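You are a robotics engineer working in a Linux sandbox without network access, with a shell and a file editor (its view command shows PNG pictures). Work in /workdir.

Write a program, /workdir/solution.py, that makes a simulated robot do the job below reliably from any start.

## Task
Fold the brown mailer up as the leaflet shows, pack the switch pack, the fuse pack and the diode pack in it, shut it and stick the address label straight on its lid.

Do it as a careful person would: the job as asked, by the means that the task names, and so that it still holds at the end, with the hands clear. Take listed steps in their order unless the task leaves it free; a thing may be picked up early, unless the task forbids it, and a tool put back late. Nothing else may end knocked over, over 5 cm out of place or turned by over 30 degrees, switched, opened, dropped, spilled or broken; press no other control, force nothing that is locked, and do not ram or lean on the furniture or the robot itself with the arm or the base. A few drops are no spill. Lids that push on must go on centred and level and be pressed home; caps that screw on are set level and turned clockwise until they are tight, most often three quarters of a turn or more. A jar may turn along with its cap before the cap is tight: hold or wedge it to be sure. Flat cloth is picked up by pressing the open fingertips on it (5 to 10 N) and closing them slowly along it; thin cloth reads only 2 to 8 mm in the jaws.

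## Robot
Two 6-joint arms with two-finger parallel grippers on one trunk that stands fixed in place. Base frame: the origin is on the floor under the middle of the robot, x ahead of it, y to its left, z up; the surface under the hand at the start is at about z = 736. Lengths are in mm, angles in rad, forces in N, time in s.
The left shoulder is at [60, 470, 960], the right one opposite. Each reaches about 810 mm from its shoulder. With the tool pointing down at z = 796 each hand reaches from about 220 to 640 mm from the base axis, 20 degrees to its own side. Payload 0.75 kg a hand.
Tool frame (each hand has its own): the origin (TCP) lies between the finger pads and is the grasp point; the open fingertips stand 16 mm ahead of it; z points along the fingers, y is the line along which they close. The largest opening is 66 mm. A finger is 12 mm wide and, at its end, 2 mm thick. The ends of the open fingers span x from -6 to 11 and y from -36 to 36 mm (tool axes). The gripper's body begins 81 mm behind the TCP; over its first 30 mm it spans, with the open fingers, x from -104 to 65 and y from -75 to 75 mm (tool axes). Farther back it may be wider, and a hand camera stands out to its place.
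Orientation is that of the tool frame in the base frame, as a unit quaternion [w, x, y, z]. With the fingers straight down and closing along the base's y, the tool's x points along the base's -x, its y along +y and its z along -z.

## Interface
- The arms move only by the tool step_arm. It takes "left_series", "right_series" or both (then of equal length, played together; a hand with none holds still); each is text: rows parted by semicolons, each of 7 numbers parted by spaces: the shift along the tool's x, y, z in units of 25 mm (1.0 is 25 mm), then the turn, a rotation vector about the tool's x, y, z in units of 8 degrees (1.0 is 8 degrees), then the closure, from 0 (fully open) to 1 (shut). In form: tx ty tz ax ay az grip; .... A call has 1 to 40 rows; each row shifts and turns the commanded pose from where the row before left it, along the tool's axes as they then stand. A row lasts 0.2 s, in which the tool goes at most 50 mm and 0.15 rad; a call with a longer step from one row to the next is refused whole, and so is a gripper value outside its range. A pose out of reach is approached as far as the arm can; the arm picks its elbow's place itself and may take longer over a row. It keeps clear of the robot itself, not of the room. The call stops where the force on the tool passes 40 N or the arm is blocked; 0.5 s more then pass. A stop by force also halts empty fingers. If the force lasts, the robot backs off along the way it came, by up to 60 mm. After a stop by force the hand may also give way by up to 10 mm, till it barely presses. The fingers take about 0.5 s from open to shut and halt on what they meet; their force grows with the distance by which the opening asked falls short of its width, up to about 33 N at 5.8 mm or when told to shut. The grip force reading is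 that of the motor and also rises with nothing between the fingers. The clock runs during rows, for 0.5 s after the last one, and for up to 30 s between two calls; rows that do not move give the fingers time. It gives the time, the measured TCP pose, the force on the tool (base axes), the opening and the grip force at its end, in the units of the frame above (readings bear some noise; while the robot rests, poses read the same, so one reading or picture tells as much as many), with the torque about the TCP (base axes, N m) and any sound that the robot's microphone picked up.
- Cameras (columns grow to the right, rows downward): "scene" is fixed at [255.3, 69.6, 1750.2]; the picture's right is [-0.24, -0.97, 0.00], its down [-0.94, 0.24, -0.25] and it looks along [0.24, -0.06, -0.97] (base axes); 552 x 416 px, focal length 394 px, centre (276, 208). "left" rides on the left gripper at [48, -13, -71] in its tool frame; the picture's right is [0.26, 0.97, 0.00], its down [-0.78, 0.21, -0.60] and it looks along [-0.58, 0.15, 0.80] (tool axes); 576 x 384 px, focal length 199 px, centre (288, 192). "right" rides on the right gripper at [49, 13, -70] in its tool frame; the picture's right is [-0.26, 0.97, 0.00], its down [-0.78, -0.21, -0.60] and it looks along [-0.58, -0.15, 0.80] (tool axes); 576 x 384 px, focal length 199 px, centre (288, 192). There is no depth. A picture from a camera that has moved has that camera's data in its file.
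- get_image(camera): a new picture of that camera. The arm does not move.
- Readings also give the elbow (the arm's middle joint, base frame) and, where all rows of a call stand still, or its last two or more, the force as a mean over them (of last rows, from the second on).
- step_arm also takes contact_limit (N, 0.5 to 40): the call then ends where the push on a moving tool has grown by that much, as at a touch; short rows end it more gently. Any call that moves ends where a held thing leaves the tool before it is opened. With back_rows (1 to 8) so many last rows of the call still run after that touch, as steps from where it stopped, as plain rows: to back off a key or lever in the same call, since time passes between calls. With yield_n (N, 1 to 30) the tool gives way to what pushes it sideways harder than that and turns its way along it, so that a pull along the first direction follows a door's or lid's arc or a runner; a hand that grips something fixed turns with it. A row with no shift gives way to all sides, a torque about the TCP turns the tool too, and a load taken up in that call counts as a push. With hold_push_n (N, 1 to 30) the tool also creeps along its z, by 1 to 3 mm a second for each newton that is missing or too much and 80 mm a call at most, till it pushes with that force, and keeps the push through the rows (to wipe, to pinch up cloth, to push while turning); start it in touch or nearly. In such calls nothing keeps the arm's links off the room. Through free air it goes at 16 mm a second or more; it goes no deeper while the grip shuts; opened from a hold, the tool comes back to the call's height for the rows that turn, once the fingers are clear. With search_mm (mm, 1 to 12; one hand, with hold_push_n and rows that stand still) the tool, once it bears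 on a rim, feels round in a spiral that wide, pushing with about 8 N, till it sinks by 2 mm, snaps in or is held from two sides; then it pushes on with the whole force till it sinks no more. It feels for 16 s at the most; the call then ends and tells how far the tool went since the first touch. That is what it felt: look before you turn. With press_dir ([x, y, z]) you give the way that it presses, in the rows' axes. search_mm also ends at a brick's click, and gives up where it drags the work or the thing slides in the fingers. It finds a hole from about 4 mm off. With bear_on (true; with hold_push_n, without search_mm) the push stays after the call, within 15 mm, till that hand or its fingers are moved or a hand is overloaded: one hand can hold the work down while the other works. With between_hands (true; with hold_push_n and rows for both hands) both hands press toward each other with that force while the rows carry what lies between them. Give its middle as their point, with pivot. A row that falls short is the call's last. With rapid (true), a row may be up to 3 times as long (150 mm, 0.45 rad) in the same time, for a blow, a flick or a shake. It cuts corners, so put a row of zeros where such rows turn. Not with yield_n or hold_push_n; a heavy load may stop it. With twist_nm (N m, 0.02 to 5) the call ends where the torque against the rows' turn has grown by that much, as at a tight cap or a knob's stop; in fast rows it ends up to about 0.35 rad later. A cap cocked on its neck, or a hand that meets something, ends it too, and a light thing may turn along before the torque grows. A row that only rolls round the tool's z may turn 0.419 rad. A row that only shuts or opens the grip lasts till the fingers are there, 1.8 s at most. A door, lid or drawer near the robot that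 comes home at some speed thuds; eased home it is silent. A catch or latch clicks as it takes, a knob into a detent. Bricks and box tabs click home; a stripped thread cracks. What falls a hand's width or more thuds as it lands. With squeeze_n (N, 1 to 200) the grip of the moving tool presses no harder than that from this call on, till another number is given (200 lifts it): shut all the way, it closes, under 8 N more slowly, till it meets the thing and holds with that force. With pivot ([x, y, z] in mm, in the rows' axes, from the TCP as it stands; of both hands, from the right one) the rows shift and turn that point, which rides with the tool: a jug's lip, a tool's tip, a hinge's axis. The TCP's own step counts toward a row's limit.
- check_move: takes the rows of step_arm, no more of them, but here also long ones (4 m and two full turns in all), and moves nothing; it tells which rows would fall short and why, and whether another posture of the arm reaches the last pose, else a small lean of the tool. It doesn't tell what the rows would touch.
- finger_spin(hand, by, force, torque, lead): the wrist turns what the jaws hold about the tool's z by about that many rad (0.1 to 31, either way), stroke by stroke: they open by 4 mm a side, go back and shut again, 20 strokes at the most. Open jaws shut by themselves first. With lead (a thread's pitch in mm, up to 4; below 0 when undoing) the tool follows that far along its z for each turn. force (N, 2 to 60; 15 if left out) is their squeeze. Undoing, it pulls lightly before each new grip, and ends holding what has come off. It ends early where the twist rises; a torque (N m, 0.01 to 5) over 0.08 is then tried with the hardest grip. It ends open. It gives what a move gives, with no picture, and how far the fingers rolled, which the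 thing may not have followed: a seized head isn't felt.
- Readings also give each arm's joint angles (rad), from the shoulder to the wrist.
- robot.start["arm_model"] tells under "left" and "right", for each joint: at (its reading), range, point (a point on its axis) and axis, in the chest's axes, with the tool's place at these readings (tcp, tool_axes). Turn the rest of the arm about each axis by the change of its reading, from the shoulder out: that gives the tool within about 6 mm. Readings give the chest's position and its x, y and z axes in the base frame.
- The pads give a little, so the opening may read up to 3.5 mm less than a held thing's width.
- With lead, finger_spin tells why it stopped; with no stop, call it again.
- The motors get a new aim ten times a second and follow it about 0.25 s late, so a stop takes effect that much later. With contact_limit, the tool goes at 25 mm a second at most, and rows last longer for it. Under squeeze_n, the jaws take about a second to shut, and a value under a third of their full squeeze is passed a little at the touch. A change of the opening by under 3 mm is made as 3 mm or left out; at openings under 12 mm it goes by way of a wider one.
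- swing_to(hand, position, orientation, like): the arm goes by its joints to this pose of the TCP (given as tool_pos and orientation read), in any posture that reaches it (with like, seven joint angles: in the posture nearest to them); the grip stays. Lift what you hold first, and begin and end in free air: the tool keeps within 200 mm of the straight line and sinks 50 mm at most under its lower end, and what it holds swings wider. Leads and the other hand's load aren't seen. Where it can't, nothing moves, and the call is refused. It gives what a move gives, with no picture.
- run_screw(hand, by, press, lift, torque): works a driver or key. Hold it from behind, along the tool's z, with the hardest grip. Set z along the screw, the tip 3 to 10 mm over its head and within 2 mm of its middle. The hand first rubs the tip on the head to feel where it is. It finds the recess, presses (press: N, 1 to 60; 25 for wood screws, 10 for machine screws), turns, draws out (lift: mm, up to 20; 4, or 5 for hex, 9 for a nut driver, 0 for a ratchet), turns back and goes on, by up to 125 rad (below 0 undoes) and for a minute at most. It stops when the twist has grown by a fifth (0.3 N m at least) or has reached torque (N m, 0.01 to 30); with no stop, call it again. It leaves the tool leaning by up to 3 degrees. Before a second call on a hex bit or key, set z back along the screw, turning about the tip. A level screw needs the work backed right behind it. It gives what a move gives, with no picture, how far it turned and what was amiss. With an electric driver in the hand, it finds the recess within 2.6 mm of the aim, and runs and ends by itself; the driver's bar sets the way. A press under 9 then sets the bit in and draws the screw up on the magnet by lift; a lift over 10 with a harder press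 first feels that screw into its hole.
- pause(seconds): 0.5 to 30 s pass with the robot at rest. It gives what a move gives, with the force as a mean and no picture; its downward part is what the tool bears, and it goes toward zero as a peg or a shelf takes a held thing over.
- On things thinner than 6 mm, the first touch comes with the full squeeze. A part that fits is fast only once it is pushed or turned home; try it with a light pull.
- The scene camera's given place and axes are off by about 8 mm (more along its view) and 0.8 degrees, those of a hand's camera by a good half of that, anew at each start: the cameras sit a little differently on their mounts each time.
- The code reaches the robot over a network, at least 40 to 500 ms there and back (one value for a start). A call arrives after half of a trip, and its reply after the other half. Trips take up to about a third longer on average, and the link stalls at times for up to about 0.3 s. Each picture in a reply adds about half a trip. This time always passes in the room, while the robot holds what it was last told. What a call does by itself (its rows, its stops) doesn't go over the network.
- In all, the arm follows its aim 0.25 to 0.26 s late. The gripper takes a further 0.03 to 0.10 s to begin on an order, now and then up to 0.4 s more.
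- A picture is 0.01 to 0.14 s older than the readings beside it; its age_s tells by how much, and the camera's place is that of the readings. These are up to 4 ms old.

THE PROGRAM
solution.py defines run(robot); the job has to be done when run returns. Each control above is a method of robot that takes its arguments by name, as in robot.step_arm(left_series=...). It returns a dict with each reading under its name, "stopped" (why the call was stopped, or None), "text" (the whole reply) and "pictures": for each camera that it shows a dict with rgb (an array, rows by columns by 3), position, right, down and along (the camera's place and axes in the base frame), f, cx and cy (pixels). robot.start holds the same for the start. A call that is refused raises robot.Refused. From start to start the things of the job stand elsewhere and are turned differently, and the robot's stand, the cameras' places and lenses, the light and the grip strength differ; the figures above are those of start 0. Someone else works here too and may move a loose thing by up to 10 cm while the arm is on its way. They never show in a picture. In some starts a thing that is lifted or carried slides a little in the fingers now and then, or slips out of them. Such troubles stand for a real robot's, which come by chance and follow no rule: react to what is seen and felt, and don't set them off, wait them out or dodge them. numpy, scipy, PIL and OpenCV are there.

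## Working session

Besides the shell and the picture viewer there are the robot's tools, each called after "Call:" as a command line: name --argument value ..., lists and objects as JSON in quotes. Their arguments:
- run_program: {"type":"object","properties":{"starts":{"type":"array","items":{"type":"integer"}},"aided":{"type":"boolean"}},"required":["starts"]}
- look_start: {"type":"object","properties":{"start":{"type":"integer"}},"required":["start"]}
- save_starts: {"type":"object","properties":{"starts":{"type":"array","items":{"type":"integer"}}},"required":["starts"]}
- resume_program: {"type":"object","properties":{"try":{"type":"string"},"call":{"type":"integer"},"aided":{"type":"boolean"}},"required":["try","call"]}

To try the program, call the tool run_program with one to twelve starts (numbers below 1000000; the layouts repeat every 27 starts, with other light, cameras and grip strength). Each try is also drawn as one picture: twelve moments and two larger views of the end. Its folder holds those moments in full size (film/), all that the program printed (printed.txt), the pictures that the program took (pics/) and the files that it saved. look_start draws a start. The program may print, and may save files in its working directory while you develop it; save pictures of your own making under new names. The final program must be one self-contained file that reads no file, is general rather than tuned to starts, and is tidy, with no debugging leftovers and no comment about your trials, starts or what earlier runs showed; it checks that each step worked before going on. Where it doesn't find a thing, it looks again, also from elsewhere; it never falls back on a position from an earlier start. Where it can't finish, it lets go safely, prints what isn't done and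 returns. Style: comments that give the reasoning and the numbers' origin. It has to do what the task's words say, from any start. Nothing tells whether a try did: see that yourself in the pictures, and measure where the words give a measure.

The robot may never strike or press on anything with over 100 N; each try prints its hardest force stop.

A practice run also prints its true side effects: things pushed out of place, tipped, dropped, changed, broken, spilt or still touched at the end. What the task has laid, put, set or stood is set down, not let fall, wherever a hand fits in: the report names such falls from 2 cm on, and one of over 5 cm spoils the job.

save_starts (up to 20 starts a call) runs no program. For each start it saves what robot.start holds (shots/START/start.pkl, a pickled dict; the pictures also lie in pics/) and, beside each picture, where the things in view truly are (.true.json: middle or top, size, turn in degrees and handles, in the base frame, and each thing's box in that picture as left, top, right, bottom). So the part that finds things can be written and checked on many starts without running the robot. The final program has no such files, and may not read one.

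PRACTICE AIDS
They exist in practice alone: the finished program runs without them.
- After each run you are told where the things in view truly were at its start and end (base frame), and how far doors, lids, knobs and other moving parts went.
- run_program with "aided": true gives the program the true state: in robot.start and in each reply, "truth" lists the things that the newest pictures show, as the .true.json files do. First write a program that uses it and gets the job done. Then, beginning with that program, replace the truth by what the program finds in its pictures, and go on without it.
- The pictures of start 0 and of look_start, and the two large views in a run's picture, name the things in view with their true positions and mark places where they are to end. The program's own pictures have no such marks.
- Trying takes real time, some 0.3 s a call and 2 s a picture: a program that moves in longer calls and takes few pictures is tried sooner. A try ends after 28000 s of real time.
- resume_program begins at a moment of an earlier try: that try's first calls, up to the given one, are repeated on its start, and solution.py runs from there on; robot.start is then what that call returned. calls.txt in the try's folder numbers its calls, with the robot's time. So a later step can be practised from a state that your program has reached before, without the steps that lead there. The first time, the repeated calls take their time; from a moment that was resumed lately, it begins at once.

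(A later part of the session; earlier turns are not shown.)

```bash
cd /workdir && grep -n "click" src/*.py dev/aid.py dev/hooks.py dev/mock.py; cat src/35_arms.py
```

```text
src/35_arms.py:150:        self.clicks, self.squeeze = 0, FULL_SQUEEZE
src/35_arms.py:159:        self.clicks += 'click' in reply.get('heard', '')
src/60_bench.py:22:        self.latched = set()  # the sides whose tabs have clicked home
src/90_job.py:79:        clicks, angles, self.attempted = self.rig.clicks, self.mailer.angles, step.outcome
src/90_job.py:85:            # A tab that is home already makes no click, however often it is pressed.
src/90_job.py:86:            home = self.rig.clicks > clicks or self.tries[f'press the {side} side home'] > 1
dev/hooks.py:47:    b.rig.clicks=0; b.rig.squeeze=200; b.delivered=set(); b.centred=False; b.label=None; b.latched=set(); b.wanted=None; b.cleared=st['angles']['back wall']>5; b.tries=Counter(); b.attempted={}; b.rig.__dict__.update(st['rig']); b.mailer=Mailer(st['pose'],st['angles']); b.room=Room.__new__(Room); b.room.__dict__.update(st['room']); b.__dict__.update(st['rest'])
dev/mock.py:15:    S.SPY.t+=.2*max([len(p.rows) for p in paths],default=0)+1; S.SPY.n+=1; self.clicks+=1
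# ---------------------------------------------------------------------------
# Driving the arms
# ---------------------------------------------------------------------------

# The servos are springs (N m per rad): to push, a joint is sent past its place.
STIFFNESS = np.array([170.0, 250.0, 230.0, 70.0, 150.0, 25.0])
# The weights of upper arm, forearm and hand: the joint that carries each, its place along the link, and N.
WEIGHTS = (1, 200, 7.8), (2, 170, 7.4), (5, 80, 8.8)
# A joint sags under its load, and friction, which grows with the load, leaves it short of its command.
SAG = np.array([2, 3, 2, 2, 2, 2]) / 1000  # rad per N m
FRICTION = np.array([2.5, 2, 2, 2.5, 4.5, 2.5]) / 1000  # rad
LOAD_FRICTION = np.array([1.9, 2.1, 1.4, 1.9, 1.9, 1.9]) / 1000  # rad per N m
MOTOR_LOW = np.array([-3.0, -1.7, 0.1, -3.04, 0.15, -3.04])
MOTOR_HIGH = np.array([3.0, 1.405, 2.88, 3.04, 2.19, 3.04])
ROW_SECONDS, ROW_SHIFT, ROW_TURN, CALL_ROWS = 0.2, 49.0, 0.147, 40
NO_PUSH = np.zeros(3)

# One step of a path: joints, opening of the fingers, force that the tip exerts.
Row = namedtuple('Row', 'q gap push')
# What a hand carries, how it holds it, and how wide that is between the fingers.
Load = namedtuple('Load', 'name grip width origin')
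FULL_SQUEEZE = 200
# With these joints a hand hangs high, near its shoulder, where it hides no part of the work from the scene camera.
PARKED = {name: np.array([swing, -0.09, 1.78, 0.0, 1.45, 0.0]) for name, swing in (('left', 0.0), ('right', -0.6))}


class Arm:
    """One arm.  Its joint angles are the true ones: the readings plus their calibrated errors."""

    def __init__(self, name, reply):
        self.name, self.shoulder, self.reply = name, SHOULDER[name], reply
        self.nominal_mount = inverse(self.reported()) @ camera_pose(reply['pictures'][name])
        self.set_errors(np.zeros(18))
        self.sent = self.reported()
        self.habits = np.zeros((2, 6))  # this arm's own extra sag and friction, as shares of the usual friction
        self.load = None
        self.restart()

    @property
    def parked(self):
        return PARKED[self.name], OPEN

    def set_errors(self, errors):
        """Errors of the joints' zeros, of the camera's mount and of the arm's foot, six each."""
        self.zero = errors[:6]
        self.mount = self.nominal_mount @ nudge(errors[6:12])
        self.foot = self.usual_foot = shift(self.shoulder) @ nudge(errors[12:]) @ shift(-self.shoulder)

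    def restart(self):
        """Go on from the measured pose."""
        self.q, self.sense, self.trim, self.push = self.joints(), np.zeros(6), np.zeros(6), NO_PUSH
        self.gap = float(np.clip(self.reading('gripper_width'), 0, OPEN))

    def reading(self, key):
        return np.array(self.reply[f'{self.name}_{key}'], float)

    def reported(self):
        axes = Rotation.from_quat(np.roll(self.reading('orientation'), -1))
        return pose_of(axes.as_matrix(), self.reading('tool_pos'))

    def joints(self):
        return backward(self.shoulder, self.reported()) + self.zero

    def tool(self, q=None):
        """The tool's true pose, at the measured joints unless others are given."""
        return self.foot @ forward(self.shoulder, self.joints() if q is None else q)

    def solve(self, tool):
        return backward(self.shoulder, inverse(self.foot) @ tool)

    def balls(self, q, gap, which=slice(None)):
        frames = link_frames(self.shoulder, q)
        return np.concatenate([moved_balls(self.foot @ frames[-1], hand_balls(gap, which)),
                               moved_balls(self.foot @ frames[2], FOREARM_BALLS)], -2)

    def torques(self, link, point, force):
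        """What a force at this point of a link (6: the tool) does to the joints, in N m."""
        frames = np.array(link_frames(self.shoulder, self.q))
        moments = np.cross(apply(frames[link], point) - frames[:6, :3, 3], force) / 1000
        return dot(rotate(frames[:6], JOINT_AXES), moments) * (np.arange(6) <= link)

    def command(self, row):
        """The pose to ask for so that the arm ends up at the row's joints with the row's push."""
        self.sense = np.clip(self.sense + (row.q - self.q) / 0.001, -1, 1)
        self.q, self.gap, self.push = row
        load = sum(self.torques(link, place * Z, -weight * Z) for link, place, weight in WEIGHTS)
        effort = self.torques(6, TIP, row.push)
        # Pressing down takes the arm's weight off the joints, and with it most of their friction.
        self.friction, rubbing = (FRICTION + LOAD_FRICTION * abs(net) for net in (load, load - effort))
        lead = (self.friction * self.habits[0] - SAG * load + rubbing * self.sense * (1 + self.habits[1])
                + effort / STIFFNESS + self.trim)
        return forward(self.shoulder, np.clip(row.q - self.zero + lead, MOTOR_LOW, MOTOR_HIGH))

    def learn(self):
        """After a long move through free air: adapt to how far it missed."""
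        miss = np.clip((self.q - self.joints()) / self.friction, -1, 1)
        self.habits += 0.1 * np.array([miss, miss * self.sense])


class Path:
    """Rows for one arm, built up from where it was last sent."""

    def __init__(self, arm, rows=()):
        self.arm, self.rows = arm, list(rows)
        self.last = rows[-1] if rows else Row(arm.q, arm.gap, arm.push)

    def through(self, joints, gap=None, push=None):
        """Opening and push change evenly on the way."""
        first = self.last
        gap, push = first.gap if gap is None else gap, first.push if push is None else np.asarray(push)
        for k, q in enumerate(joints, 1):
            share = k / len(joints)
            self.last = Row(q, first.gap + (gap - first.gap) * share, first.push + (push - first.push) * share)
            self.rows.append(self.last)
        return self

    def line(self, tool, speed=100.0, point=TIP, gap=None, push=None):
        start = self.arm.tool(self.last.q)
        rows = max(norm(apply(tool, point) - apply(start, point)) / (speed * ROW_SECONDS),
                   norm(twist_of(inverse(start) @ tool)[:3]) / 0.1)
        joints = self.arm.solve(between(start, tool, np.linspace(0, 1, int(rows) + 2)[1:], point))
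        if joint_margin(joints).min() < -0.06 or abs(np.diff([self.last.q, *joints], axis=0)).max() > 0.6:
            raise Setback(f'the {self.arm.name} arm cannot follow a line')
        return self.through(joints, gap, push)

    def by(self, offset, speed=100.0, **changes):
        return self.line(shift(offset) @ self.arm.tool(self.last.q), speed, **changes)

    def wait(self, seconds=ROW_SECONDS, **changes):
        return self.through([self.last.q] * round(seconds / ROW_SECONDS), **changes)


def joint_line(a, b):
    """Joints from a (left out) to b, in steps of at most 35 mm and 0.13 rad of the tool."""
    tools = forward(np.zeros(3), np.linspace(a, b, 13))
    steps = twist_of(inverse(tools[:-1]) @ tools[1:])
    rows = 12 * max(norm(steps[:, :3]).max() / 0.13, norm(steps[:, 3:]).max() / 35)
    return np.linspace(a, b, int(max(rows, abs(b - a).max() / 0.2)) + 2)[1:]


class Rig:
    """The robot's two arms and three cameras."""

    def __init__(self, robot):
        self.robot = robot
        self.left, self.right = self.arms = [Arm(name, robot.start) for name in SHOULDER]
        self.scene_pose = camera_pose(robot.start['pictures']['scene'])
        self.table_colours = {}
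        self.table_z = 736.0  # from the robot's description; calibration replaces it
        self.clicks, self.squeeze = 0, FULL_SQUEEZE
        self.resynchronise()

    def other(self, arm):
        return self.right if arm is self.left else self.left

    def take(self, reply):
        for arm in self.arms:
            arm.reply = reply
        self.clicks += 'click' in reply.get('heard', '')

    def move(self, *paths):
        """Play the paths of one or both arms together."""
        paths = [path for path in paths if path.rows]
        if not paths:
            return
        for path in paths:
            joints, gaps, _ = map(np.array, zip(*path.rows))
            tools = path.arm.tool(joints)
            if (apply(tools, TIP)[:, 2] - abs(tools[:, 2, 1]) * gaps / 2).min() < self.table_z - 6:
                raise Setback('a move would have led into the table')
        # The last row is given twice, so that the arm is at rest when it is read.
        count, rows = max(len(path.rows) for path in paths) + 1, {path.arm: path.rows for path in paths}
        self.play([[(arm.command(rows[arm][:k + 1][-1]) if arm in rows else arm.sent, arm.gap) for arm in self.arms]
                   for k in range(count)])
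        for arm in self.arms:
            # The pads give, so the opening may read 3.5 mm less than the load's width.
            if arm.load and arm.reading('gripper_width') < arm.load.width - 5:
                name, arm.load, self.squeeze = arm.load.name, None, FULL_SQUEEZE
                raise Setback(f'the {name} is not in the hand')

    def play(self, commands):
        """Send commands, each a pose and an opening for either arm, as rows that are short enough."""
        while commands:
            series, sources = ([], []), []
            while commands and len(sources) < CALL_ROWS:
                sources.append(commands)
                steps = np.array([twist_of(inverse(arm.sent) @ pose) for arm, (pose, _) in zip(self.arms, commands[0])])
                parts = int(max(norm(steps[:, :3]).max() / ROW_TURN, norm(steps[:, 3:]).max() / ROW_SHIFT)) + 1
                for arm, step, (_, gap), rows in zip(self.arms, steps / parts, commands[0], series):
                    numbers = (*step[3:] / 25, *np.degrees(step[:3]) / 8, np.clip(1 - gap / OPEN, 0, 1))
                    rows.append(' '.join(f'{number:.6f}' for number in numbers))
                    arm.sent = arm.sent @ nudge(step)
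                commands = commands[1:] if parts == 1 else commands
            reply = self.robot.step_arm(left_series=';'.join(series[0]), right_series=';'.join(series[1]),
                                        squeeze_n=self.squeeze)
            self.take(reply)
            if reply['stopped'] or 'out of reach' in reply['text']:
                self.resynchronise()
                # Card that brushes both fingers counts as a thing held and lost; the move can go on from there.
                brushed = re.search(r'row (\d+).*held thing left', reply['stopped'] or '')
                if not brushed:
                    for arm in self.arms:
                        arm.restart()
                    raise Setback(f"a move was cut short ({str(reply['stopped'] or 'out of reach')[:60]})")
                commands = sources[:int(brushed[1])][-1]

    def resynchronise(self):
        """Rows are relative, so the commanded pose has to be known.  A swing to where the tool is sets it."""
        for arm in self.arms:
            arm.sent = arm.reported()
            try:
                self.take(self.robot.swing_to(
                    hand=arm.name, position=arm.sent[:3, 3].tolist(), like=arm.reading('joint angles').tolist(),
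                    orientation=np.roll(Rotation.from_matrix(arm.sent[:3, :3]).as_quat(), 1).tolist()))
            except self.robot.Refused:
                pass

    def pause(self, seconds):
        self.take(self.robot.pause(seconds=seconds))

    def settle(self, *arms, within=0.8):
        """In free air: correct what friction has left of the last move."""
        # An error is put down partly to a bias and partly to the friction, of which a short jerk meets less.
        trims = {arm: (arm.trim.copy(), -0.15 * arm.friction) for arm in arms}
        for to_bias, to_friction in [(0.5, 0)] + 5 * [(0.3, 0.3)]:
            paths = []
            for arm, (bias, friction) in trims.items():
                goal, now = arm.q, arm.joints()
                if norm(apply(arm.tool(now), TIP) - apply(arm.tool(goal), TIP)) > within:
                    # Joints within a count of their encoders are left alone.  About half of an error is chance.
                    off = (goal - now) * (abs(goal - now) > [0.0012, 0.0012, 0.0015, 0.004, 0.003, 0.01])
                    bias += to_bias * off
                    friction += to_friction * off * arm.sense
                    arm.trim = np.where(off, np.clip(bias + friction * np.sign(off), -0.02, 0.02), arm.trim)
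                    arm.q = goal - off
                    paths.append(Path(arm).through([goal]))
            if not paths:
                return
            self.move(*paths)

    def view(self, arm=None):
        """A new picture from an arm's camera, or from the scene camera."""
        name = arm.name if arm else 'scene'
        picture = self.robot.get_image(camera=name)['pictures'][name]
        if name not in self.table_colours:
            self.table_colours[name] = table_colour(picture)
        return View(picture, arm.tool() @ arm.mount if arm else self.scene_pose, self.table_colours[name])
```

```bash
cd /workdir && cp -r src /tmp/src_155 && python3 - <<'E'
exec(open('dev/ed.py').read())
sub('90','def tray_steps(latched):','def tray_steps(latched, tries):')
sub('90','''        yield Step(f'press the {side} side home', partial(press_side, side=side), rolled, lambda shape, side=side: side in latched)
''','''        # Tabs that have not clicked are either propped up above their slots or stuck on the bottom short of them.
        name = f'press the {side} side home'
        remedy = roll_side if tries[name] % 2 else press_side
        yield Step(name, partial(remedy, side=side), rolled, lambda shape, side=side: side in latched)
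''')
sub('90','*tray_steps(self.latched),','*tray_steps(self.latched, self.tries),')
sub('90','''        clicks, angles, self.attempted = self.rig.clicks, self.mailer.angles, step.outcome
''','''        angles, self.attempted = self.mailer.angles, step.outcome
''')
sub('90','''        for side in SIDES:
            # A tab that is home already makes no click, however often it is pressed.
            home = self.rig.clicks > clicks or self.tries[f'press the {side} side home'] > 1
            if home and f'{side} inner wall' in step.outcome and self.mailer.slope(f'{side} inner wall') > 235:
                self.latched.add(side)
                self.mailer = self.mailer.bent(step.outcome)
''','')
sub('60','''    def inspect(self, outcome, thorough=False):
        """See how far these hinges have got toward the outcome.  A thorough look takes none of the others for granted."""
        square = {name: 90 for side in self.latched for name in held_by(side)}
''','''    def held_square(self):
        """The hinges that are held by sides that have clicked and are seen to be rolled in."""
        return {name: 90 for side in self.latched if self.mailer.slope(f'{side} inner wall') > 235
                for name in held_by(side)}

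    def inspect(self, outcome, thorough=False):
        """See how far these hinges have got toward the outcome.  A thorough look takes none of the others for granted."""
        self.latched |= {side for side in SIDES if self.rig.clicks and f'{side} inner wall' in outcome}
        self.rig.clicks, square = 0, self.held_square()
''')
sub('60','''        return self.look(*arms, guesses=guesses, worked=worked, others=others if thorough else creased(mailer, others),
                         doubt=ANY_ANGLE if thorough else 20)''','''        fit = self.look(*arms, guesses=guesses, worked=worked, others=others if thorough else creased(mailer, others),
                        doubt=ANY_ANGLE if thorough else 20)
        self.mailer = self.mailer.bent(self.held_square())
        return fit''')
sub('35','''    def pause(self, seconds):
        self.take(self.robot.pause(seconds=seconds))

''','')
E
grep -n "pause" src/*.py dev/aid.py dev/hooks.py dev/mock.py; cat dev/x_shut.py; cat dev/aid.py
```

```text
dev/mock.py:16:S.Rig.move=move; S.Rig.settle=lambda *a,**k:None; S.Rig.pause=lambda *a:None; S.Arm.joints=lambda s:s.q
def main(robot):
    b=begin(robot,Job); b.centred=SPY.n>700 and '160' not in os.getcwd()
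    if '160' in os.getcwd():
        for _ in range(3):
            if not b.centred: b.centre_packs()
        return
    if SPY.n==749: fine('perform',3)
    global TRIES
    TRIES=3
    Job.lay_label=lambda b:(SPY.pause(seconds=30),b.park(),b.look(),log(SPY.tstr()),1/0)
    b.work()
def errs(b):
    if not SPY.truth: return ''
    T=SPY.angles(); M=b.mailer.angles; f=lambda A,n:A.get(n,0)+(A.get(PANELS[n].parent,0) if 'inner' in n else 0)
    e=' '.join(f'{SHORT[n]}{f(M,n)-f(T,n):+.0f}' for n in NAMES if 'top' not in n and abs(f(M,n)-f(T,n))>8); m=SPY.truth['brown mailer']
    d=norm(b.mailer.corners('bottom').mean(0)[:2]-m['centre'][:2]); y=wrap(yaw_of(b.mailer.pose)-m['yaw'])
    return e+(f' d{d:.0f}/{y:.0f}' if d>11 or abs(y)>4 else '')
LAST=['']
def show_look(b,r,*a,**k):
    e=errs(b); key=re.sub(r'[-+0-9]','',e)
    if e and key!=LAST[0]: INFO.append(f'ERR{SPY.n}[{e}]')
    LAST[0]=key
    return f'{len(a)} fit{r:.0f} {ps(b.mailer.pose)} {astr(b.mailer.angles)} | {e}'
trace(Bench,'look',show_look)
trace(Bench,'fit_arms',lambda b,r,s:f'{len(s)} sightings')
trace(Handler,'drag',lambda b,r,parts,track:ps(track[-1]))
trace(Handler,'engage',lambda b,r,*a,**k:' '.join(map(wstr,r)))
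def begin(robot,cls):
    global B
    if robot.start['time']>1:
        B=b=cls.__new__(cls); b.rig=Rig.__new__(Rig); b.rig.robot=Spy(robot); b.rig.left,b.rig.right=b.rig.arms=[Arm.__new__(Arm) for _ in range(2)]; load(b)
    else:
        B=b=cls(Spy(robot))
        b.set_up(); save(b,'cal')
    return b
def run(robot):
    try: main(robot)
    except Exception: log(' < '.join(f'{f.name}:{f.lineno}' for f in traceback.extract_tb(sys.exc_info()[2])[::-1]),repr(sys.exc_info()[1]))
    raise SystemExit('test')
trace(Handler,'tow',lambda b,r,parts,track:wstr(parts[0])+ps(track[-1]))
def fine(name,rows=8):
    """log the true angles every few rows of this method"""
    f=getattr(Job,name)
    def g(b,*a,**k):
        global CALL_ROWS
        CALL_ROWS=rows; take=Rig.take; seen=[SPY.angles()]; o=[]
        def t(s,r):
            take(s,r); A=SPY.angles(); d={n:v for n,v in A.items() if abs(v-seen[0].get(n,0))>2.5}
            if d: seen[0].update(d); m=SPY.truth['brown mailer']; o.append(' '.join(f'{SHORT[k]}{v:.0f}' for k,v in d.items())+(f" T{m['tilt']:.0f}" if m['tilt']>1.5 else ''))
        Rig.take=t
        try: return f(b,*a,**k)
        finally:
            CALL_ROWS=40; Rig.take=take
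            if o: log(name,'|'.join(o))
    setattr(Job,name,g)
def _rec(b,*a,f=Job.recover):
    save(b,''); INFO[:]=[]; f(b,*a)
    if INFO: log('recover',*INFO)
Job.recover=_rec
def tpk(b,n):
    t=SPY.truth.get('address label' if n=='label' else n)
    return f"{apply(inverse(b.mailer.pose),t['centre']).round().astype(int).tolist()}/{wrap(t['yaw']-yaw_of(b.mailer.pose),180):.0f}/{t.get('tilt',0):.0f}".replace(' ','') if t else ''
INFO=[]
trace(Packer,'pick_up',lambda b,r,n,p:INFO.append(f"pick{SPY.n}{p.arm.name[0]}"))
trace(Packer,'find',lambda b,r,n:INFO.append(f'seen{(inverse(b.mailer.pose)@r)[:2,3].round().astype(int).tolist()}/{wrap(yaw_of(inverse(b.mailer.pose)@r),180):.0f} {tpk(b,n)}'))
_fold=Job.fold; _deliver=Job.deliver; _perform=Job.perform
def fold(b,step,f):
    ang=lambda:SPY.angles() if SPY.truth else b.mailer.angles
    save(b,''); A=ang(); n=SPY.n; INFO[:]=[]
    try: _fold(b,step,f)
    finally: log('FOLD',n,step.name.replace('the ','').replace('fold ','').replace('right','R').replace('left','L'),*INFO,'>',' '.join(f'{SHORT[k]}{v:.0f}' for k,v in ang().items() if abs(v-A.get(k,0))>5))
def perform(b,*a):
    save(b,''); INFO.append(f'@{SPY.n}'); _perform(b,*a)
def deliver(b,n):
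    save(b,''); k=SPY.n; INFO[:]=[]
    try: _deliver(b,n)
    finally: log('DELIVER',k,n,*INFO)
def lay(b,f=Job.lay_label):
    save(b,''); k=SPY.n; INFO[:]=[]
    try: f(b)
    finally: log('DELIVER',k,'label',*INFO,b.label is not None and f'seen{b.label[:2,3].round().astype(int).tolist()}/{wrap(yaw_of(b.label),180):.0f}',tpk(b,'label'))
def dab(b,f=Job.dab_label):
    save(b,''); k=SPY.n; INFO[:]=[]
    try: f(b)
    finally: log('DELIVER',k,'dab',*INFO)
def centre(b,f=Job.centre_packs):
    save(b,''); k=SPY.n; INFO[:]=[]
    try: f(b)
    finally: log('DELIVER',k,'centre',*INFO)
Job.centre_packs=centre
Job.lay_label=lay; Job.dab_label=dab
trace(Packer,'apply_label',lambda b,r,*p:INFO.append(' '.join(map(wstr,p))))
Job.fold=fold; Job.deliver=deliver; Job.perform=perform
trace(Handler,'drag',lambda b,r,parts,track:INFO.append('dD'[len(parts)-1]))
trace(Handler,'tow',lambda b,r,parts,track:INFO.append('t'))
def print(*a,file=None):
    import builtins
    builtins.print(*a,file=file) if file or not str(a[:1]).startswith("('While") else log('SETBACK',str(a[0]).split(': ',1)[-1].split('(')[0])
```

```bash
cd /workdir && cat > dev/x_side.py <<'E'
def main(robot):
    b=begin(robot,Job); fine('perform',6)
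    f=Job.fold
    def g(b,step,fo):
        if 'left' in step.name: log('latched',b.latched,SPY.tstr()); 1/0
        f(b,step,fo)
    Job.fold=g
    b.work()
E
./go.sh x_side 155_start188/state_307
```

```text
308 637s engage L@[146,12,0] az-24 el0 r270 f0 R@[-102,177,2] az168 el0 r90 f0
320 671s FOLD 307 press R side home @308 > 
320 671s latched {'right'} M[302, -94, 748]/104/0 F82 B83 RBe89 RFe89 Ro89 Rt75 Ri96
320 671s g:3051 < work:2842 < main:3054 < run:2985 ZeroDivisionError('division by zero')
```

Call:
resume_program --try "155_start188" --call 307 --aided true

```text
start 188: the program crashed; ended at 682 s after 37 calls; force stops 0; side effects: none; picture: runs/156_start188/film.png
truly, at the start (base frame, mm): brown mailer middle [447.0, -224.0, 748.0], turned 62.0 degrees; switch pack middle [328.0, 55.0, 754.0], turned -16.0 degrees; brown mailer inside top [444.0, -222.0, 749.0], turned 62.0 degrees; fuse pack middle [441.0, 29.0, 754.0], turned 133.0 degrees; diode pack middle [349.0, 140.0, 754.0], turned 109.0 degrees; address label middle [514.0, 126.0, 822.0], turned -86.0 degrees; brown mailer back wall middle [374.0, -186.0, 748.0], turned to -0.0 degrees (shut 90.0, open 0.0); brown mailer left back ear middle [327.0, -277.0, 748.0], turned to 0.0 degrees (shut 90.0, open 0.0); brown mailer lid middle [302.0, -148.0, 748.0], turned to -0.0 degrees (shut 90.0, open 0.0); brown mailer left lid wing middle [258.0, -232.0, 748.0], turned to 0.0 degrees (shut 90.0, open 0.0); brown mailer left outer wall middle [394.0, -326.0, 748.0], turned to -0.0 degrees (shut 90.0, open 0.0); brown mailer left wall top middle [377.0, -357.0, 748.0], turned to -0.0 degrees (shut 90.0, open 0.0); brown mailer right back ear middle [423.0,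 -96.0, 748.0], turned to 0.0 degrees (shut 90.0, open 0.0); brown mailer right lid wing middle [347.0, -64.0, 748.0], turned to 0.0 degrees (shut 90.0, open 0.0); brown mailer tuck flap middle [233.0, -111.0, 748.0], turned to -0.0 degrees (shut 90.0, open 0.0); brown mailer left inner wall middle [362.0, -387.0, 748.0], turned to -0.0 degrees (shut 90.0, open 0.0)
truly, at the end (base frame, mm): brown mailer middle [300.0, -87.0, 748.0], turned 105.0 degrees; switch pack middle [266.0, 162.0, 754.0], turned -10.0 degrees; brown mailer inside top [296.0, -88.0, 749.0], turned 105.0 degrees; fuse pack middle [411.0, 174.0, 754.0], turned -113.0 degrees; diode pack middle [349.0, 140.0, 754.0], turned 109.0 degrees; address label middle [514.0, 126.0, 822.0], turned -86.0 degrees; brown mailer tuck flap middle [245.0, -102.0, 938.0], turned to -0.0 degrees (shut 90.0, open 0.0); brown mailer left lid wing middle [271.0, -193.0, 861.0], turned to -1.1 degrees (shut 90.0, open 0.0); brown mailer lid middle [247.0, -101.0, 861.0], turned to 0.6 degrees (shut 90.0, open 0.0); brown mailer right lid wing middle [222.0, -9.0, 861.0], turned to 0.3 degrees (shut 90.0, open 0.0); brown mailer right wall top middle [279.0, -9.0, 811.0], turned to 82.6 degrees (shut 90.0, open 0.0); brown mailer front wall middle [351.0, -73.0, 779.0], turned to 88.3 degrees (shut 90.0, open 0.0); brown mailer left front ear middle [378.0, -172.0, 778.0], turned to -1.2 degrees (shut 90.0, open 0.0); brown mailer right front ear middle [308.0, -2.0, 779.0], turned to 89.4 degrees (shut 90.0, open 0.0); brown mailer right inner wall middle [280.0, -13.0, 781.0], turned to 96.7 degrees (shut 90.0, open 0.0); brown mailer right outer wall middle [279.0, -6.0, 780.0], turned to 89.6 degrees (shut 90.0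, open 0.0)
truly, parts that move: brown mailer back wall turns from 90 (shut) to 0 (open) degrees: -0 at the start, -0 to 139.4 on the way, 87.9 at the end; brown mailer left back ear turns from 90 (shut) to 0 (open) degrees: 0 at the start, -0.9 to 0 on the way, -0.9 at the end; brown mailer lid turns from 90 (shut) to 0 (open) degrees: -0 at the start, -0 to 8.8 on the way, 0.6 at the end; brown mailer left lid wing turns from 90 (shut) to 0 (open) degrees: 0 at the start, -3.8 to 3 on the way, -1.1 at the end; brown mailer left outer wall turns from 90 (shut) to 0 (open) degrees: -0 at the start, -0 to 1.3 on the way, 0.7 at the end; brown mailer left wall top turns from 90 (shut) to 0 (open) degrees: -0 at the start, -0 to -0 on the way, -0 at the end; brown mailer right back ear turns from 90 (shut) to 0 (open) degrees: 0 at the start, -6.7 to 139.8 on the way, 89.4 at the end; brown mailer right lid wing turns from 90 (shut) to 0 (open) degrees: 0 at the start, 0 to 0.3 on the way, 0.3 at the end
test
```

```bash
cd /workdir && cut -c1-260 runs/156_start188/log.txt; cat src/75_packing.py src/80_fetching.py
```

```text
307 634s SAVED 
311 637s look 2 fit345 (303.6,-93.4)/104.0 tip2 F78 B86 lid-2 RBe87 RFe85 Ro89 Rt90 Ri80 | 
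311 637s engage L@[146,12,0] az-24 el0 r270 f0 R@[-102,177,2] az168 el0 r90 f0
311 637s SAVED 
319 646s look 1 fit142 (303.8,-94.6)/105.0 F78 B87 RBe87 RFe85 Ro89 Rt90 Ri80 | 
328 660s STOP row 6 (left hand): the held thing left 
339 678s perform lid4|Ri93|Rt79|RFe92 Rt81 Ri83 Lw3|RFe90|Rt71 Ri109|Rt80 Ri100 Lw-0|F88 B88 T4|Ri97 T3|lid1 T3
344 682s look 2 fit354 (308.5,-85.6)/103.3 tip2 F90 B90 lid-2 RBe90 RFe90 Ro90 Rt90 Ri90 | 
344 682s FOLD 307 press R side home @311 click332 > F88 B88 Rt83
344 682s latched {'right'} M[300, -87, 748]/105/0 F88 B88 RBe89 RFe89 Ro90 Rt83 Ri97
344 682s g:3051 < work:2842 < main:3054 < run:2985 ZeroDivisionError('division by zero')
# ---------------------------------------------------------------------------
# The packs and the label
# ---------------------------------------------------------------------------
# A grip is the tool's pose in the frame of a thing, which lies in the middle
# of its top.  Grips take the place of the axes in a stroke's ways.

TRAY = Mailer().bent({name: 90 for name in NAMES if 'wall' in name or 'ear' in name})
NOWHERE = Mailer(shift(1e4 * X))  # for strokes that are not told in the mailer's frame
# The packs go in side by side, in this order, and close together, as the lid's wings need the room at both ends.
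# For each: the x at which it enters, the x at which it ends, and how far above the floor it is let go.
# No finger fits between two packs, so the tips stay just above the neighbour's top.
PACK_PLACES = {'switch pack': (-32, -32, 3), 'fuse pack': (14, -1, 8), 'diode pack': (41, 39, 8)}
WING_GAP = 66  # the lid's wings come down no nearer to the middle than this
# Where the leaflet has the label, on the outside of the lid.
LABEL_PLACE = turn(X, 180, (0, 82, 0)) @ shift(18 * X)
LABEL_SLOPE = 13  # of the hand that takes the label; any flatter, and it would meet the table


def grips(spots, azimuths, elevations, rolls):
    ways = all_ways(spots, azimuths, elevations, rolls)
    return ways._replace(axes=placed(ways.axes, TIP, ways.spot), finger=np.where(ways.axes[:, 2, 1] > 0, -1, 1))


def pack_grips():
    """Across the pack, leaning along it: in the box the hand has to lean away from the lid."""
    return grips([(x, 0, -7) for x in (-14, -7, 0, 7, 14)], (0, 180), (67, 71, 75, 79, 83), [0])


def any_grips():
    """Across the pack, leaning far along it or a little to its side."""
    ways = grips([(0, 0, -10)], range(0, 360, 90), (55, 65, 75, 85), range(0, 360, 90))
    return some(ways, abs(ways.axes[:, 1, 1]) > 0.95)


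def label_grips():
    """On the edge that overhangs the feeder."""
    ways = grips([(x, -14, 0) for x in (-26, 0, 26)], np.arange(-150, -29, 15), [LABEL_SLOPE], (90, 270))
    return some(ways, abs(ways.spot[:, 0] + 34 * ways.axes[:, 0, 2]) < 13)


def height_of(name):
    return PACK_HEIGHT if name in PACKS else LABEL_HEIGHT


def width_of(name):
    return PACKS[name][1] if name in PACKS else 0.0


def taking(name, ways):
    """Pick a thing up.  This is told in a frame on the table under it.  The label is drawn off its feeder forward."""
    width, pose = width_of(name), shift(height_of(name) * Z)
    away = 10 * Z if name in PACKS else 14 * Z - 12 * Y

    def keys_for(shape, ways):
        around = Key(pose @ ways.axes, width + 22, shape, speed=30)
        held = around._replace(gap=max(width - 8, 0), wait=1.4)
        clear = held._replace(tool=shift(away) @ held.tool, wait=0.0)
        return [backed_off(around, 55, 5), backed_off(around, 18, 0), around, held, clear, backed_off(clear, 0, 40)]

    return Stroke(NOWHERE, ways._replace(cost=np.zeros(len(ways.cost))), keys_for, picking=True)


def pack_place(name):
    return lying(PACK_PLACES[name][1], 4, CARD + PACK_HEIGHT, 90)


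def either_way(ways):
    """Each grip twice: follow is by how much the thing is turned where it ends."""
    turns = np.repeat([0, 180], len(ways.cost))
    return some(ways, np.tile(np.arange(len(ways.cost)), 2))._replace(follow=turns, cost=np.zeros(len(turns)))


def stow_pack(name, ways, toll):
    """Lower a pack into the box and move it to its place, which pushes its neighbour along."""
    width, (entry, end, hover) = width_of(name), PACK_PLACES[name]
    walls = [f'{side} {part}' for side in SIDES for part in ('wall top', 'inner wall')]

    def keys_for(shape, ways):
        def key(x):
            # The fingers widen upward, so near a wall the hand has to lean away from it.
            lean = turn(Y, -1.5 * np.sign(x) * max(abs(x) + width / 2 - 50, 0))
            pose = shift([x, 4, CARD + PACK_HEIGHT + hover]) @ lean @ turn(Z, 90 + ways.follow)
            return Key(pose @ ways.axes, width - 8, shape, walls, 20)

        entered, down = key(entry), key(end)
        free = down._replace(gap=width + 6, wait=0.8)
        return [backed_off(entered, 45, 45 - hover), backed_off(entered, 0, 22 - hover), entered, down, free,
                backed_off(free, 0, 20)._replace(speed=40), backed_off(free, 45, 45)._replace(gap=OPEN)]

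    return Task([Stroke(TRAY, either_way(ways), keys_for, toll=toll)])


def nudge_pack(pose, by):
    """Slide a pack toward the middle of the box, by a fingertip on its trailing half: there it cannot roll it over."""
    inward = -np.sign(pose[0, 3]) * X

    def keys_for(shape, ways):
        on = Key(touching(ways.axes, 1, 0, ways.spot, -Z), 0, shape, speed=12, push=-7 * Z, wait=0.2)
        slid = on._replace(tool=shift(by * inward) @ on.tool, push=on.push + 3 * inward, wait=0.6)
        return [backed_off(on, 45, 45), backed_off(on, 0, 6), on, slid, backed_off(slid, 0, 8), backed_off(slid, 45, 45)]

    ways = all_ways([pose[:3, 3] - 8 * inward], ALL_ROUND[::2], (60, 70, 80), ALL_ROUND[::3])
    return Task([Stroke(TRAY, ways, keys_for), holding_top(TRAY, ())])


def stick_label(shape, ways, toll):
    """Lay the label on the lid, far edge first, so steeply that the lower finger clears the box.  The other
    hand presses the far half on.  Then the fingers that hold it let go and slide out."""
    def keys_for(shape, ways):
        held = ways.axes @ turn(X, LABEL_SLOPE * ways.finger, TIP)
        # Held aslant, the label bends partly along the fingertips' edge, which turns it by a degree or so.
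        place = shape.frame['lid'] @ LABEL_PLACE @ turn(Z, ways.follow - 1.5 * held[:, 0, 2])
        tip = apply(held, TIP) * LEVEL
        length = LABEL[1] / 2 - tip[:, 1:2]
        # The far edge is kept level: a label that lands on a corner twists as it is flattened.
        tilt = np.degrees(np.arcsin(sind(27) / np.maximum(held[:, 1, 2], 0.65)))
        # The hand swings down about that edge.  It gives some slack, as a pull would turn the label in the fingers.
        tips = [tip + (length * (1 - cosd(slope)) + slack) * Y + length * sind(slope) * Z
                for slope, slack in zip(np.linspace(tilt[:, None] + 3, np.degrees(5 / length), 4), (0, 1, 2, 2.5))]
        arc = [Key(place @ placed(turn(X, -tilt) @ held, TIP, point), 0, shape, NAMES, 12) for point in tips]
        free = arc[-1]._replace(tool=arc[-1].tool @ shift(-7 * np.outer(ways.finger, Y)), gap=14.0, wait=0.4)
        out = free._replace(tool=shift(-30 * unit(free.tool[:, :3, 2] * LEVEL)) @ free.tool, wait=0.0)
        return [backed_off(arc[0], 0, 32), backed_off(arc[0], 0, 12), *arc, free, out, backed_off(out, 50, 20)]

    ways, place = either_way(ways), shape.frame['lid'] @ LABEL_PLACE
    # Upside down the label is as straight, but it is better if it reads like the print on the lid.
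    # A hand that holds it far aslant does not get as low.
    ways = ways._replace(spot=apply(place @ turn(Z, ways.follow) @ ways.axes, TIP),
                         cost=ways.follow / 60 + 25 * ways.axes[:, 0, 2] ** 8)
    spots = apply(place, [(x, y, 0) for x in (-22, 0, 22) for y in (-14, 14)])
    return Task([Stroke(shape, ways, keys_for, toll=toll), pressing(shape, spots, push=-15 * Z)],
                lambda held, pressed: np.where(abs(held - pressed)[..., 1] > 18, 0, np.inf))


def press_label(shape, pose):
    """Dab the label down all over; rubbing would drag the box along."""
    spots = apply(pose, [(x, y, 0) for x in (0, 14, 28, -14, -28) for y in (0, 16, -16)])

    def keys_for(shape, ways):
        dabs = [Key(touching(ways.axes, 1, 0, spot, -Z), 0, shape, speed=25, push=-9 * Z, wait=0.4) for spot in spots]
        hops = [key for dab in dabs for key in (backed_off(dab, 0, 8), dab, backed_off(dab, 0, 8))]
        return [backed_off(dabs[0], 20, 25), *hops, backed_off(dabs[0], 60, 10)._replace(gap=OPEN)]

    return Task([Stroke(shape, all_ways(spots[:1], ALL_ROUND[::2], (54, 68, 80), UPPER_ROLLS), keys_for)])


def delivery(shape, name, ways, toll):
    return stow_pack(name, ways, toll) if name in PACKS else stick_label(shape, ways, toll)


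def only(chosen):
    """A toll that leaves a stroke to one arm."""
    return lambda arm, ways, stations: 0 if arm is chosen else np.inf


def blocking(shape, stations, balls):
    """By station and set of balls: inf where the mailer is in their way, else 0."""
    balls = moved_balls(inverse(stations)[:, None], balls.reshape(-1, 4)).reshape(len(stations), *balls.shape)
    return np.where((shape.distance(balls[..., :3]) - balls[..., 3]).min(-1) > 20, 0, np.inf)
# ---------------------------------------------------------------------------
# Fetching and packing
# ---------------------------------------------------------------------------

PACK_SQUEEZE = 12  # the packs are light cartons
# The arms can work together only with the mailer near this point; the flat blank reaches 270 mm from its bottom's middle.
WORK_CENTRE, WORK_RADIUS = (380, -130), 320


class Packer(Handler):
    def anchor(self, name):
        return self.things[name] @ shift(-height_of(name) * Z)

    def errand(self, shape, name):
        """The delivery of a thing that has yet to be picked up.  That has its own cost, and needs room."""
        def toll(arm, ways, stations):
            stroke = taking(name, ways)
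            return (way_costs(self.room, arm, stroke, anchor[None]) / 2
                    + blocking(shape, stations, swept_balls(arm, stroke, slice(None), anchor)))

        anchor = self.anchor(name)
        return delivery(shape, name, taking(name, pack_grips() if name in PACKS else label_grips()).ways, toll)

    def want(self, name):
        self.wanted = name
        self.room.put_packs(self.things, name)

    def fetch(self, name):
        """Slide the mailer to where it can take the thing, then pick that up with the grip that suits."""
        self.want(name)
        task = self.errand(self.shape, name)
        suitable, anyhow = taking(name, task.strokes[0].ways), taking(name, any_grips())
        if self.within_reach(name, suitable):
            arm, stroke, way, _ = self.arrange(task)[0]
            self.pick_up(name, Part(arm, taking(name, some(stroke.ways, [way])), 0, self.anchor(name)))
            return
        for move, *how in ((self.carry_over, anyhow, suitable, 60, 360),
                           (self.draw_out, pressing(NOWHERE, [PACK_HEIGHT * Z], push=-9 * Z), anyhow, 50, 0)):
            if name in PACKS and (parts := self.new_place(name, *how)):
                needed = np.vstack([swept_balls(*part) for part in parts])[None]
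                self.arrange(stow_pack(name, pack_grips(), lambda arm, ways, stations: blocking(self.shape, stations, needed)))
                return move(name, *parts)
        raise Setback(f'the {name} is out of reach')

    def within_reach(self, name, stroke):
        return any(np.isfinite(way_costs(self.room, arm, stroke, self.anchor(name)[None])).any() for arm in self.rig.arms)

    def pick_up(self, name, part):
        """The thing is looked at again from close by."""
        arm, rig, first = part.arm, self.rig, self.keys(part)[0]
        self.deploy({arm: (arm.solve(first.tool), first.gap)})
        if name in PACKS:
            score, pose = spot_closely(rig.view(arm), name, ON_TABLE, part.anchor @ shift(PACK_HEIGHT * Z))
            if score < SURE:
                del self.things[name]
                raise Setback(f'the {name} is not where it was')
            part, rig.squeeze = part._replace(anchor=pose @ shift(-PACK_HEIGHT * Z)), PACK_SQUEEZE
        keys = self.keys(part)
        self.reach_in(part)
        rig.move(self.path(part, keys[2:3]))
        rig.move(self.path(part, keys[3:4]))
        if not -5 < arm.reading('gripper_width') - width_of(name) < 4:
            self.let_go(arm)
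            rig.move(Path(arm).wait(0.8, gap=keys[2].gap))
            raise Setback(f'the fingers have not closed squarely on the {name}')
        arm.load = Load(name, some(part.stroke.ways, [part.way]), width_of(name), part.anchor)
        del self.things[name]
        rig.move(self.path(part, keys[4:]))

    def new_place(self, name, stroke, then, spread, turning, nuisance=lambda spots: 0):
        """Find a place to which the stroke can bring a pack, turning it by up to that much, and
        at which the next stroke can take it.  Gives the parts for both places, or nothing."""
        old, room = self.anchor(name), self.room
        spots = old @ lying(*self.random.normal(0, spread, (2, 3000)), 0, self.random.uniform(0, turning, 3000))
        balls = moved_balls(spots, np.array([[0, 0, 0, 50.0]]))
        if not turning:  # The pack is slid: nothing may lie between, and broadside on it would roll over.
            lengthwise = abs(unit(spots[:, :3, 3] - old[:3, 3]) @ old[:3, 0]) > cosd(38)
            spots, balls = spots[lengthwise], np.hstack([balls, (balls + np.r_[old[:3, 3], 10]) / 2])[lengthwise]
        spots = spots[(room.clearance(balls) > 0) & (room.from_edge[room.cells(balls[:, 0])] > 45)]
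        costs = np.array([way_costs(room, arm, stroke, old[None]) + way_costs(room, arm, stroke, spots)
                          + (least_costs(room, arm, then, spots) + Stations.apart(spots, old) / 100 + nuisance(spots))[:, None]
                          for arm in self.rig.arms])
        if costs.min(initial=np.inf) == np.inf:
            return []
        arm, chosen, way = np.unravel_index(costs.argmin(), costs.shape)
        return [Part(self.rig.arms[arm], stroke, way, anchor) for anchor in (old, spots[chosen])]

    def make_room(self):
        """Move the packs out of the space in which the blank is turned and folded, where that gains much."""
        def remoteness(poses):
            return norm(poses[..., :2, 3] - WORK_CENTRE)

        def nuisance(spots, least):
            worth = (remoteness(spots) > least) & (spots[:, 1, 3] > WORK_CENTRE[1]) & (self.mailer.distance(spots[:, :3, 3]) > 60)
            return np.where(worth, np.maximum(WORK_RADIUS + 60 - remoteness(spots), 0) / 12, np.inf)

        self.put_back()
        for name in PACKS.keys() - self.things.keys():
            self.find(name)
        for distance, name in sorted((remoteness(self.things[name]), name) for name in PACKS.keys() & self.things.keys()):
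            self.want(name)
            if distance < WORK_RADIUS and (parts := self.new_place(name, taking(name, any_grips()), taking(name, pack_grips()),
                                                                   130, 360, partial(nuisance, least=distance + 55))):
                self.carry_over(name, *parts)
        self.want(None)
        self.park()
        self.look()
        self.cleared = True

    def put_back(self):
        """Return what a hand holds to where it came from."""
        for arm in self.rig.arms:
            if arm.load:
                self.set_down(Part(arm, taking(arm.load.name, arm.load.grip), 0, arm.load.origin))

    def carry_over(self, name, start, end):
        self.pick_up(name, start)
        self.set_down(end)

    def draw_out(self, name, start, end):
        """Slide a pack that no grip reaches by a fingertip on its top."""
        arm = start.arm
        self.deploy({arm: (arm.solve(self.keys(start)[0].tool), 0)})
        self.take_hold(start)
        self.rig.move(self.path(end, [self.keys(end)[2]._replace(speed=30)]))
        self.things[name] = end.anchor @ shift(PACK_HEIGHT * Z)
        self.lift_off(arm)
        self.park()
        self.look()

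    def set_down(self, part):
        """The reverse of picking up."""
        arm, keys = part.arm, self.keys(part)[::-1]
        self.travel({arm: (arm.solve(keys[0].tool), arm.gap)})
        self.rig.move(self.path(part, keys[:4]).wait(0.6))
        self.things[arm.load.name] = part.anchor @ shift(height_of(arm.load.name) * Z)
        self.let_go(arm)
        self.rig.move(self.path(part, keys[4:]))

    def deliver(self, name):
        """Bring a pack into the box, from wherever it has got to."""
        for _ in range(3):  # it may first have to be drawn out and turned
            if name in self.things:
                self.fetch(name)
        for arm in self.rig.arms:
            if arm.load:
                self.perform(self.engage(stow_pack(name, arm.load.grip, only(arm))))
                self.let_go(arm)
        self.find(name)
        if name not in self.things:
            self.delivered.add(name)

    def views_of(self, targets):
        """Ever more pictures: from where the cameras are, then from above each target."""
        yield from map(self.rig.view, self.rig.arms)
        self.park()
        yield self.rig.view()
        for target, arm in itertools.product(targets, self.rig.arms):
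            for posture in self.viewpoints(arm, target, (200, 320), 60, (60, 88))[:1]:
                self.deploy({arm: (posture, OPEN)})
                yield self.rig.view(arm)

    def find(self, name):
        """Look for a pack at its place in the box, and else wherever it may lie about."""
        place = self.mailer.pose @ pack_place(name)
        around = [place[:3, 3] + offset for offset in (0, 160 * Y, 160 * X, -160 * Y, -160 * X)]
        for view in self.views_of(around):
            score, pose = spot_closely(view, name, ON_CARD, place)
            if score > SURE_IN_BOX:
                return pose
            score, pose = spot_loose(view, name, self.rig.table_z)
            if score > SURE:
                self.things[name] = pose
                return pose
        raise Setback(f'the {name} is not in sight')

    def centre_packs(self):
        """A pack that has been pushed near a side wall would stop the lid's wing there."""
        for name in PACKS:
            pose = inverse(self.mailer.pose) @ self.find(name)
            if name in self.things:
                return self.delivered.remove(name)
            excess = abs(apply(pose, rectangle_corners(PACKS[name]))[:, 0]).max() - WING_GAP
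            if excess > 0:
                self.perform(self.engage(nudge_pack(pose, excess + 6)))
                return self.look(*self.rig.arms)
        self.centred = True

    def lay_label(self):
        """The label may cling to a finger, so it counts as held until it is seen on the lid or on its feeder."""
        fetched = 'label' in self.things
        if fetched:
            self.fetch('label')
        (arm,) = (arm for arm in self.rig.arms if arm.load)
        worker, presser = self.arrange(stick_label(self.shape, arm.load.grip, only(arm)))
        # Hand and label hide much of the box, so this look only tells whether it was moved during the errand.
        known = self.mailer
        if not self.approach([worker]) and fetched:
            raise Setback('the mailer has moved')
        self.mailer, arm.foot = known, arm.usual_foot
        if self.gauge_label(worker):
            self.apply_label(worker, presser)
        self.park()
        self.look()
        view = self.rig.view()
        on_lid, pose = spot_closely(view, 'label', ON_CARD, self.mailer.frame['lid'] @ LABEL_PLACE)
        on_feeder, origin = spot_closely(view, 'label', ON_FEEDER, arm.load.origin @ shift(LABEL_HEIGHT * Z))
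        if on_lid > SURE:
            self.label = inverse(self.mailer.pose) @ pose
        elif on_feeder > SURE:
            self.things['label'] = origin
        else:
            raise Setback('the label is not on the lid')
        self.let_go(arm)

    def gauge_label(self, worker):
        """The label may have shifted in the fingers, so the grip is measured anew while it hovers over the lid.
        Tells whether it is there at all."""
        grip, view = worker.arm.load.grip, self.rig.view()
        meant = worker.arm.tool() @ turn(X, -LABEL_SLOPE * grip.finger[0], TIP) @ inverse(grip.axes[0])
        score, found = spot_closely(view, 'label', ON_CARD, meant, turns=40)
        if score > SURE:
            slip = inverse(fit_label(view, found)) @ meant
            worker.stroke.ways.axes[worker.way] = slip @ grip.axes[0]
            grip.axes[0] = lying(*slip[:2, 3], 0, yaw_of(slip)) @ grip.axes[0]  # for planning another try
        return score > SURE

    def apply_label(self, worker, presser):
        """In the end the fingers shut again, which takes hold of a label that has come along."""
        self.take_hold(worker)
        keys = self.keys(worker)
        self.rig.move(self.path(worker, keys[3:-3]))
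        self.travel({presser.arm: (presser.arm.solve(self.keys(presser)[0].tool), 0)})
        self.take_hold(presser)
        self.rig.move(self.path(worker, keys[-3:]).wait(0.6, gap=0))
        self.lift_off(presser.arm)

    def dab_label(self):
        self.perform(self.engage(press_label(self.shape, self.label)))
        self.delivered.add('label')
```

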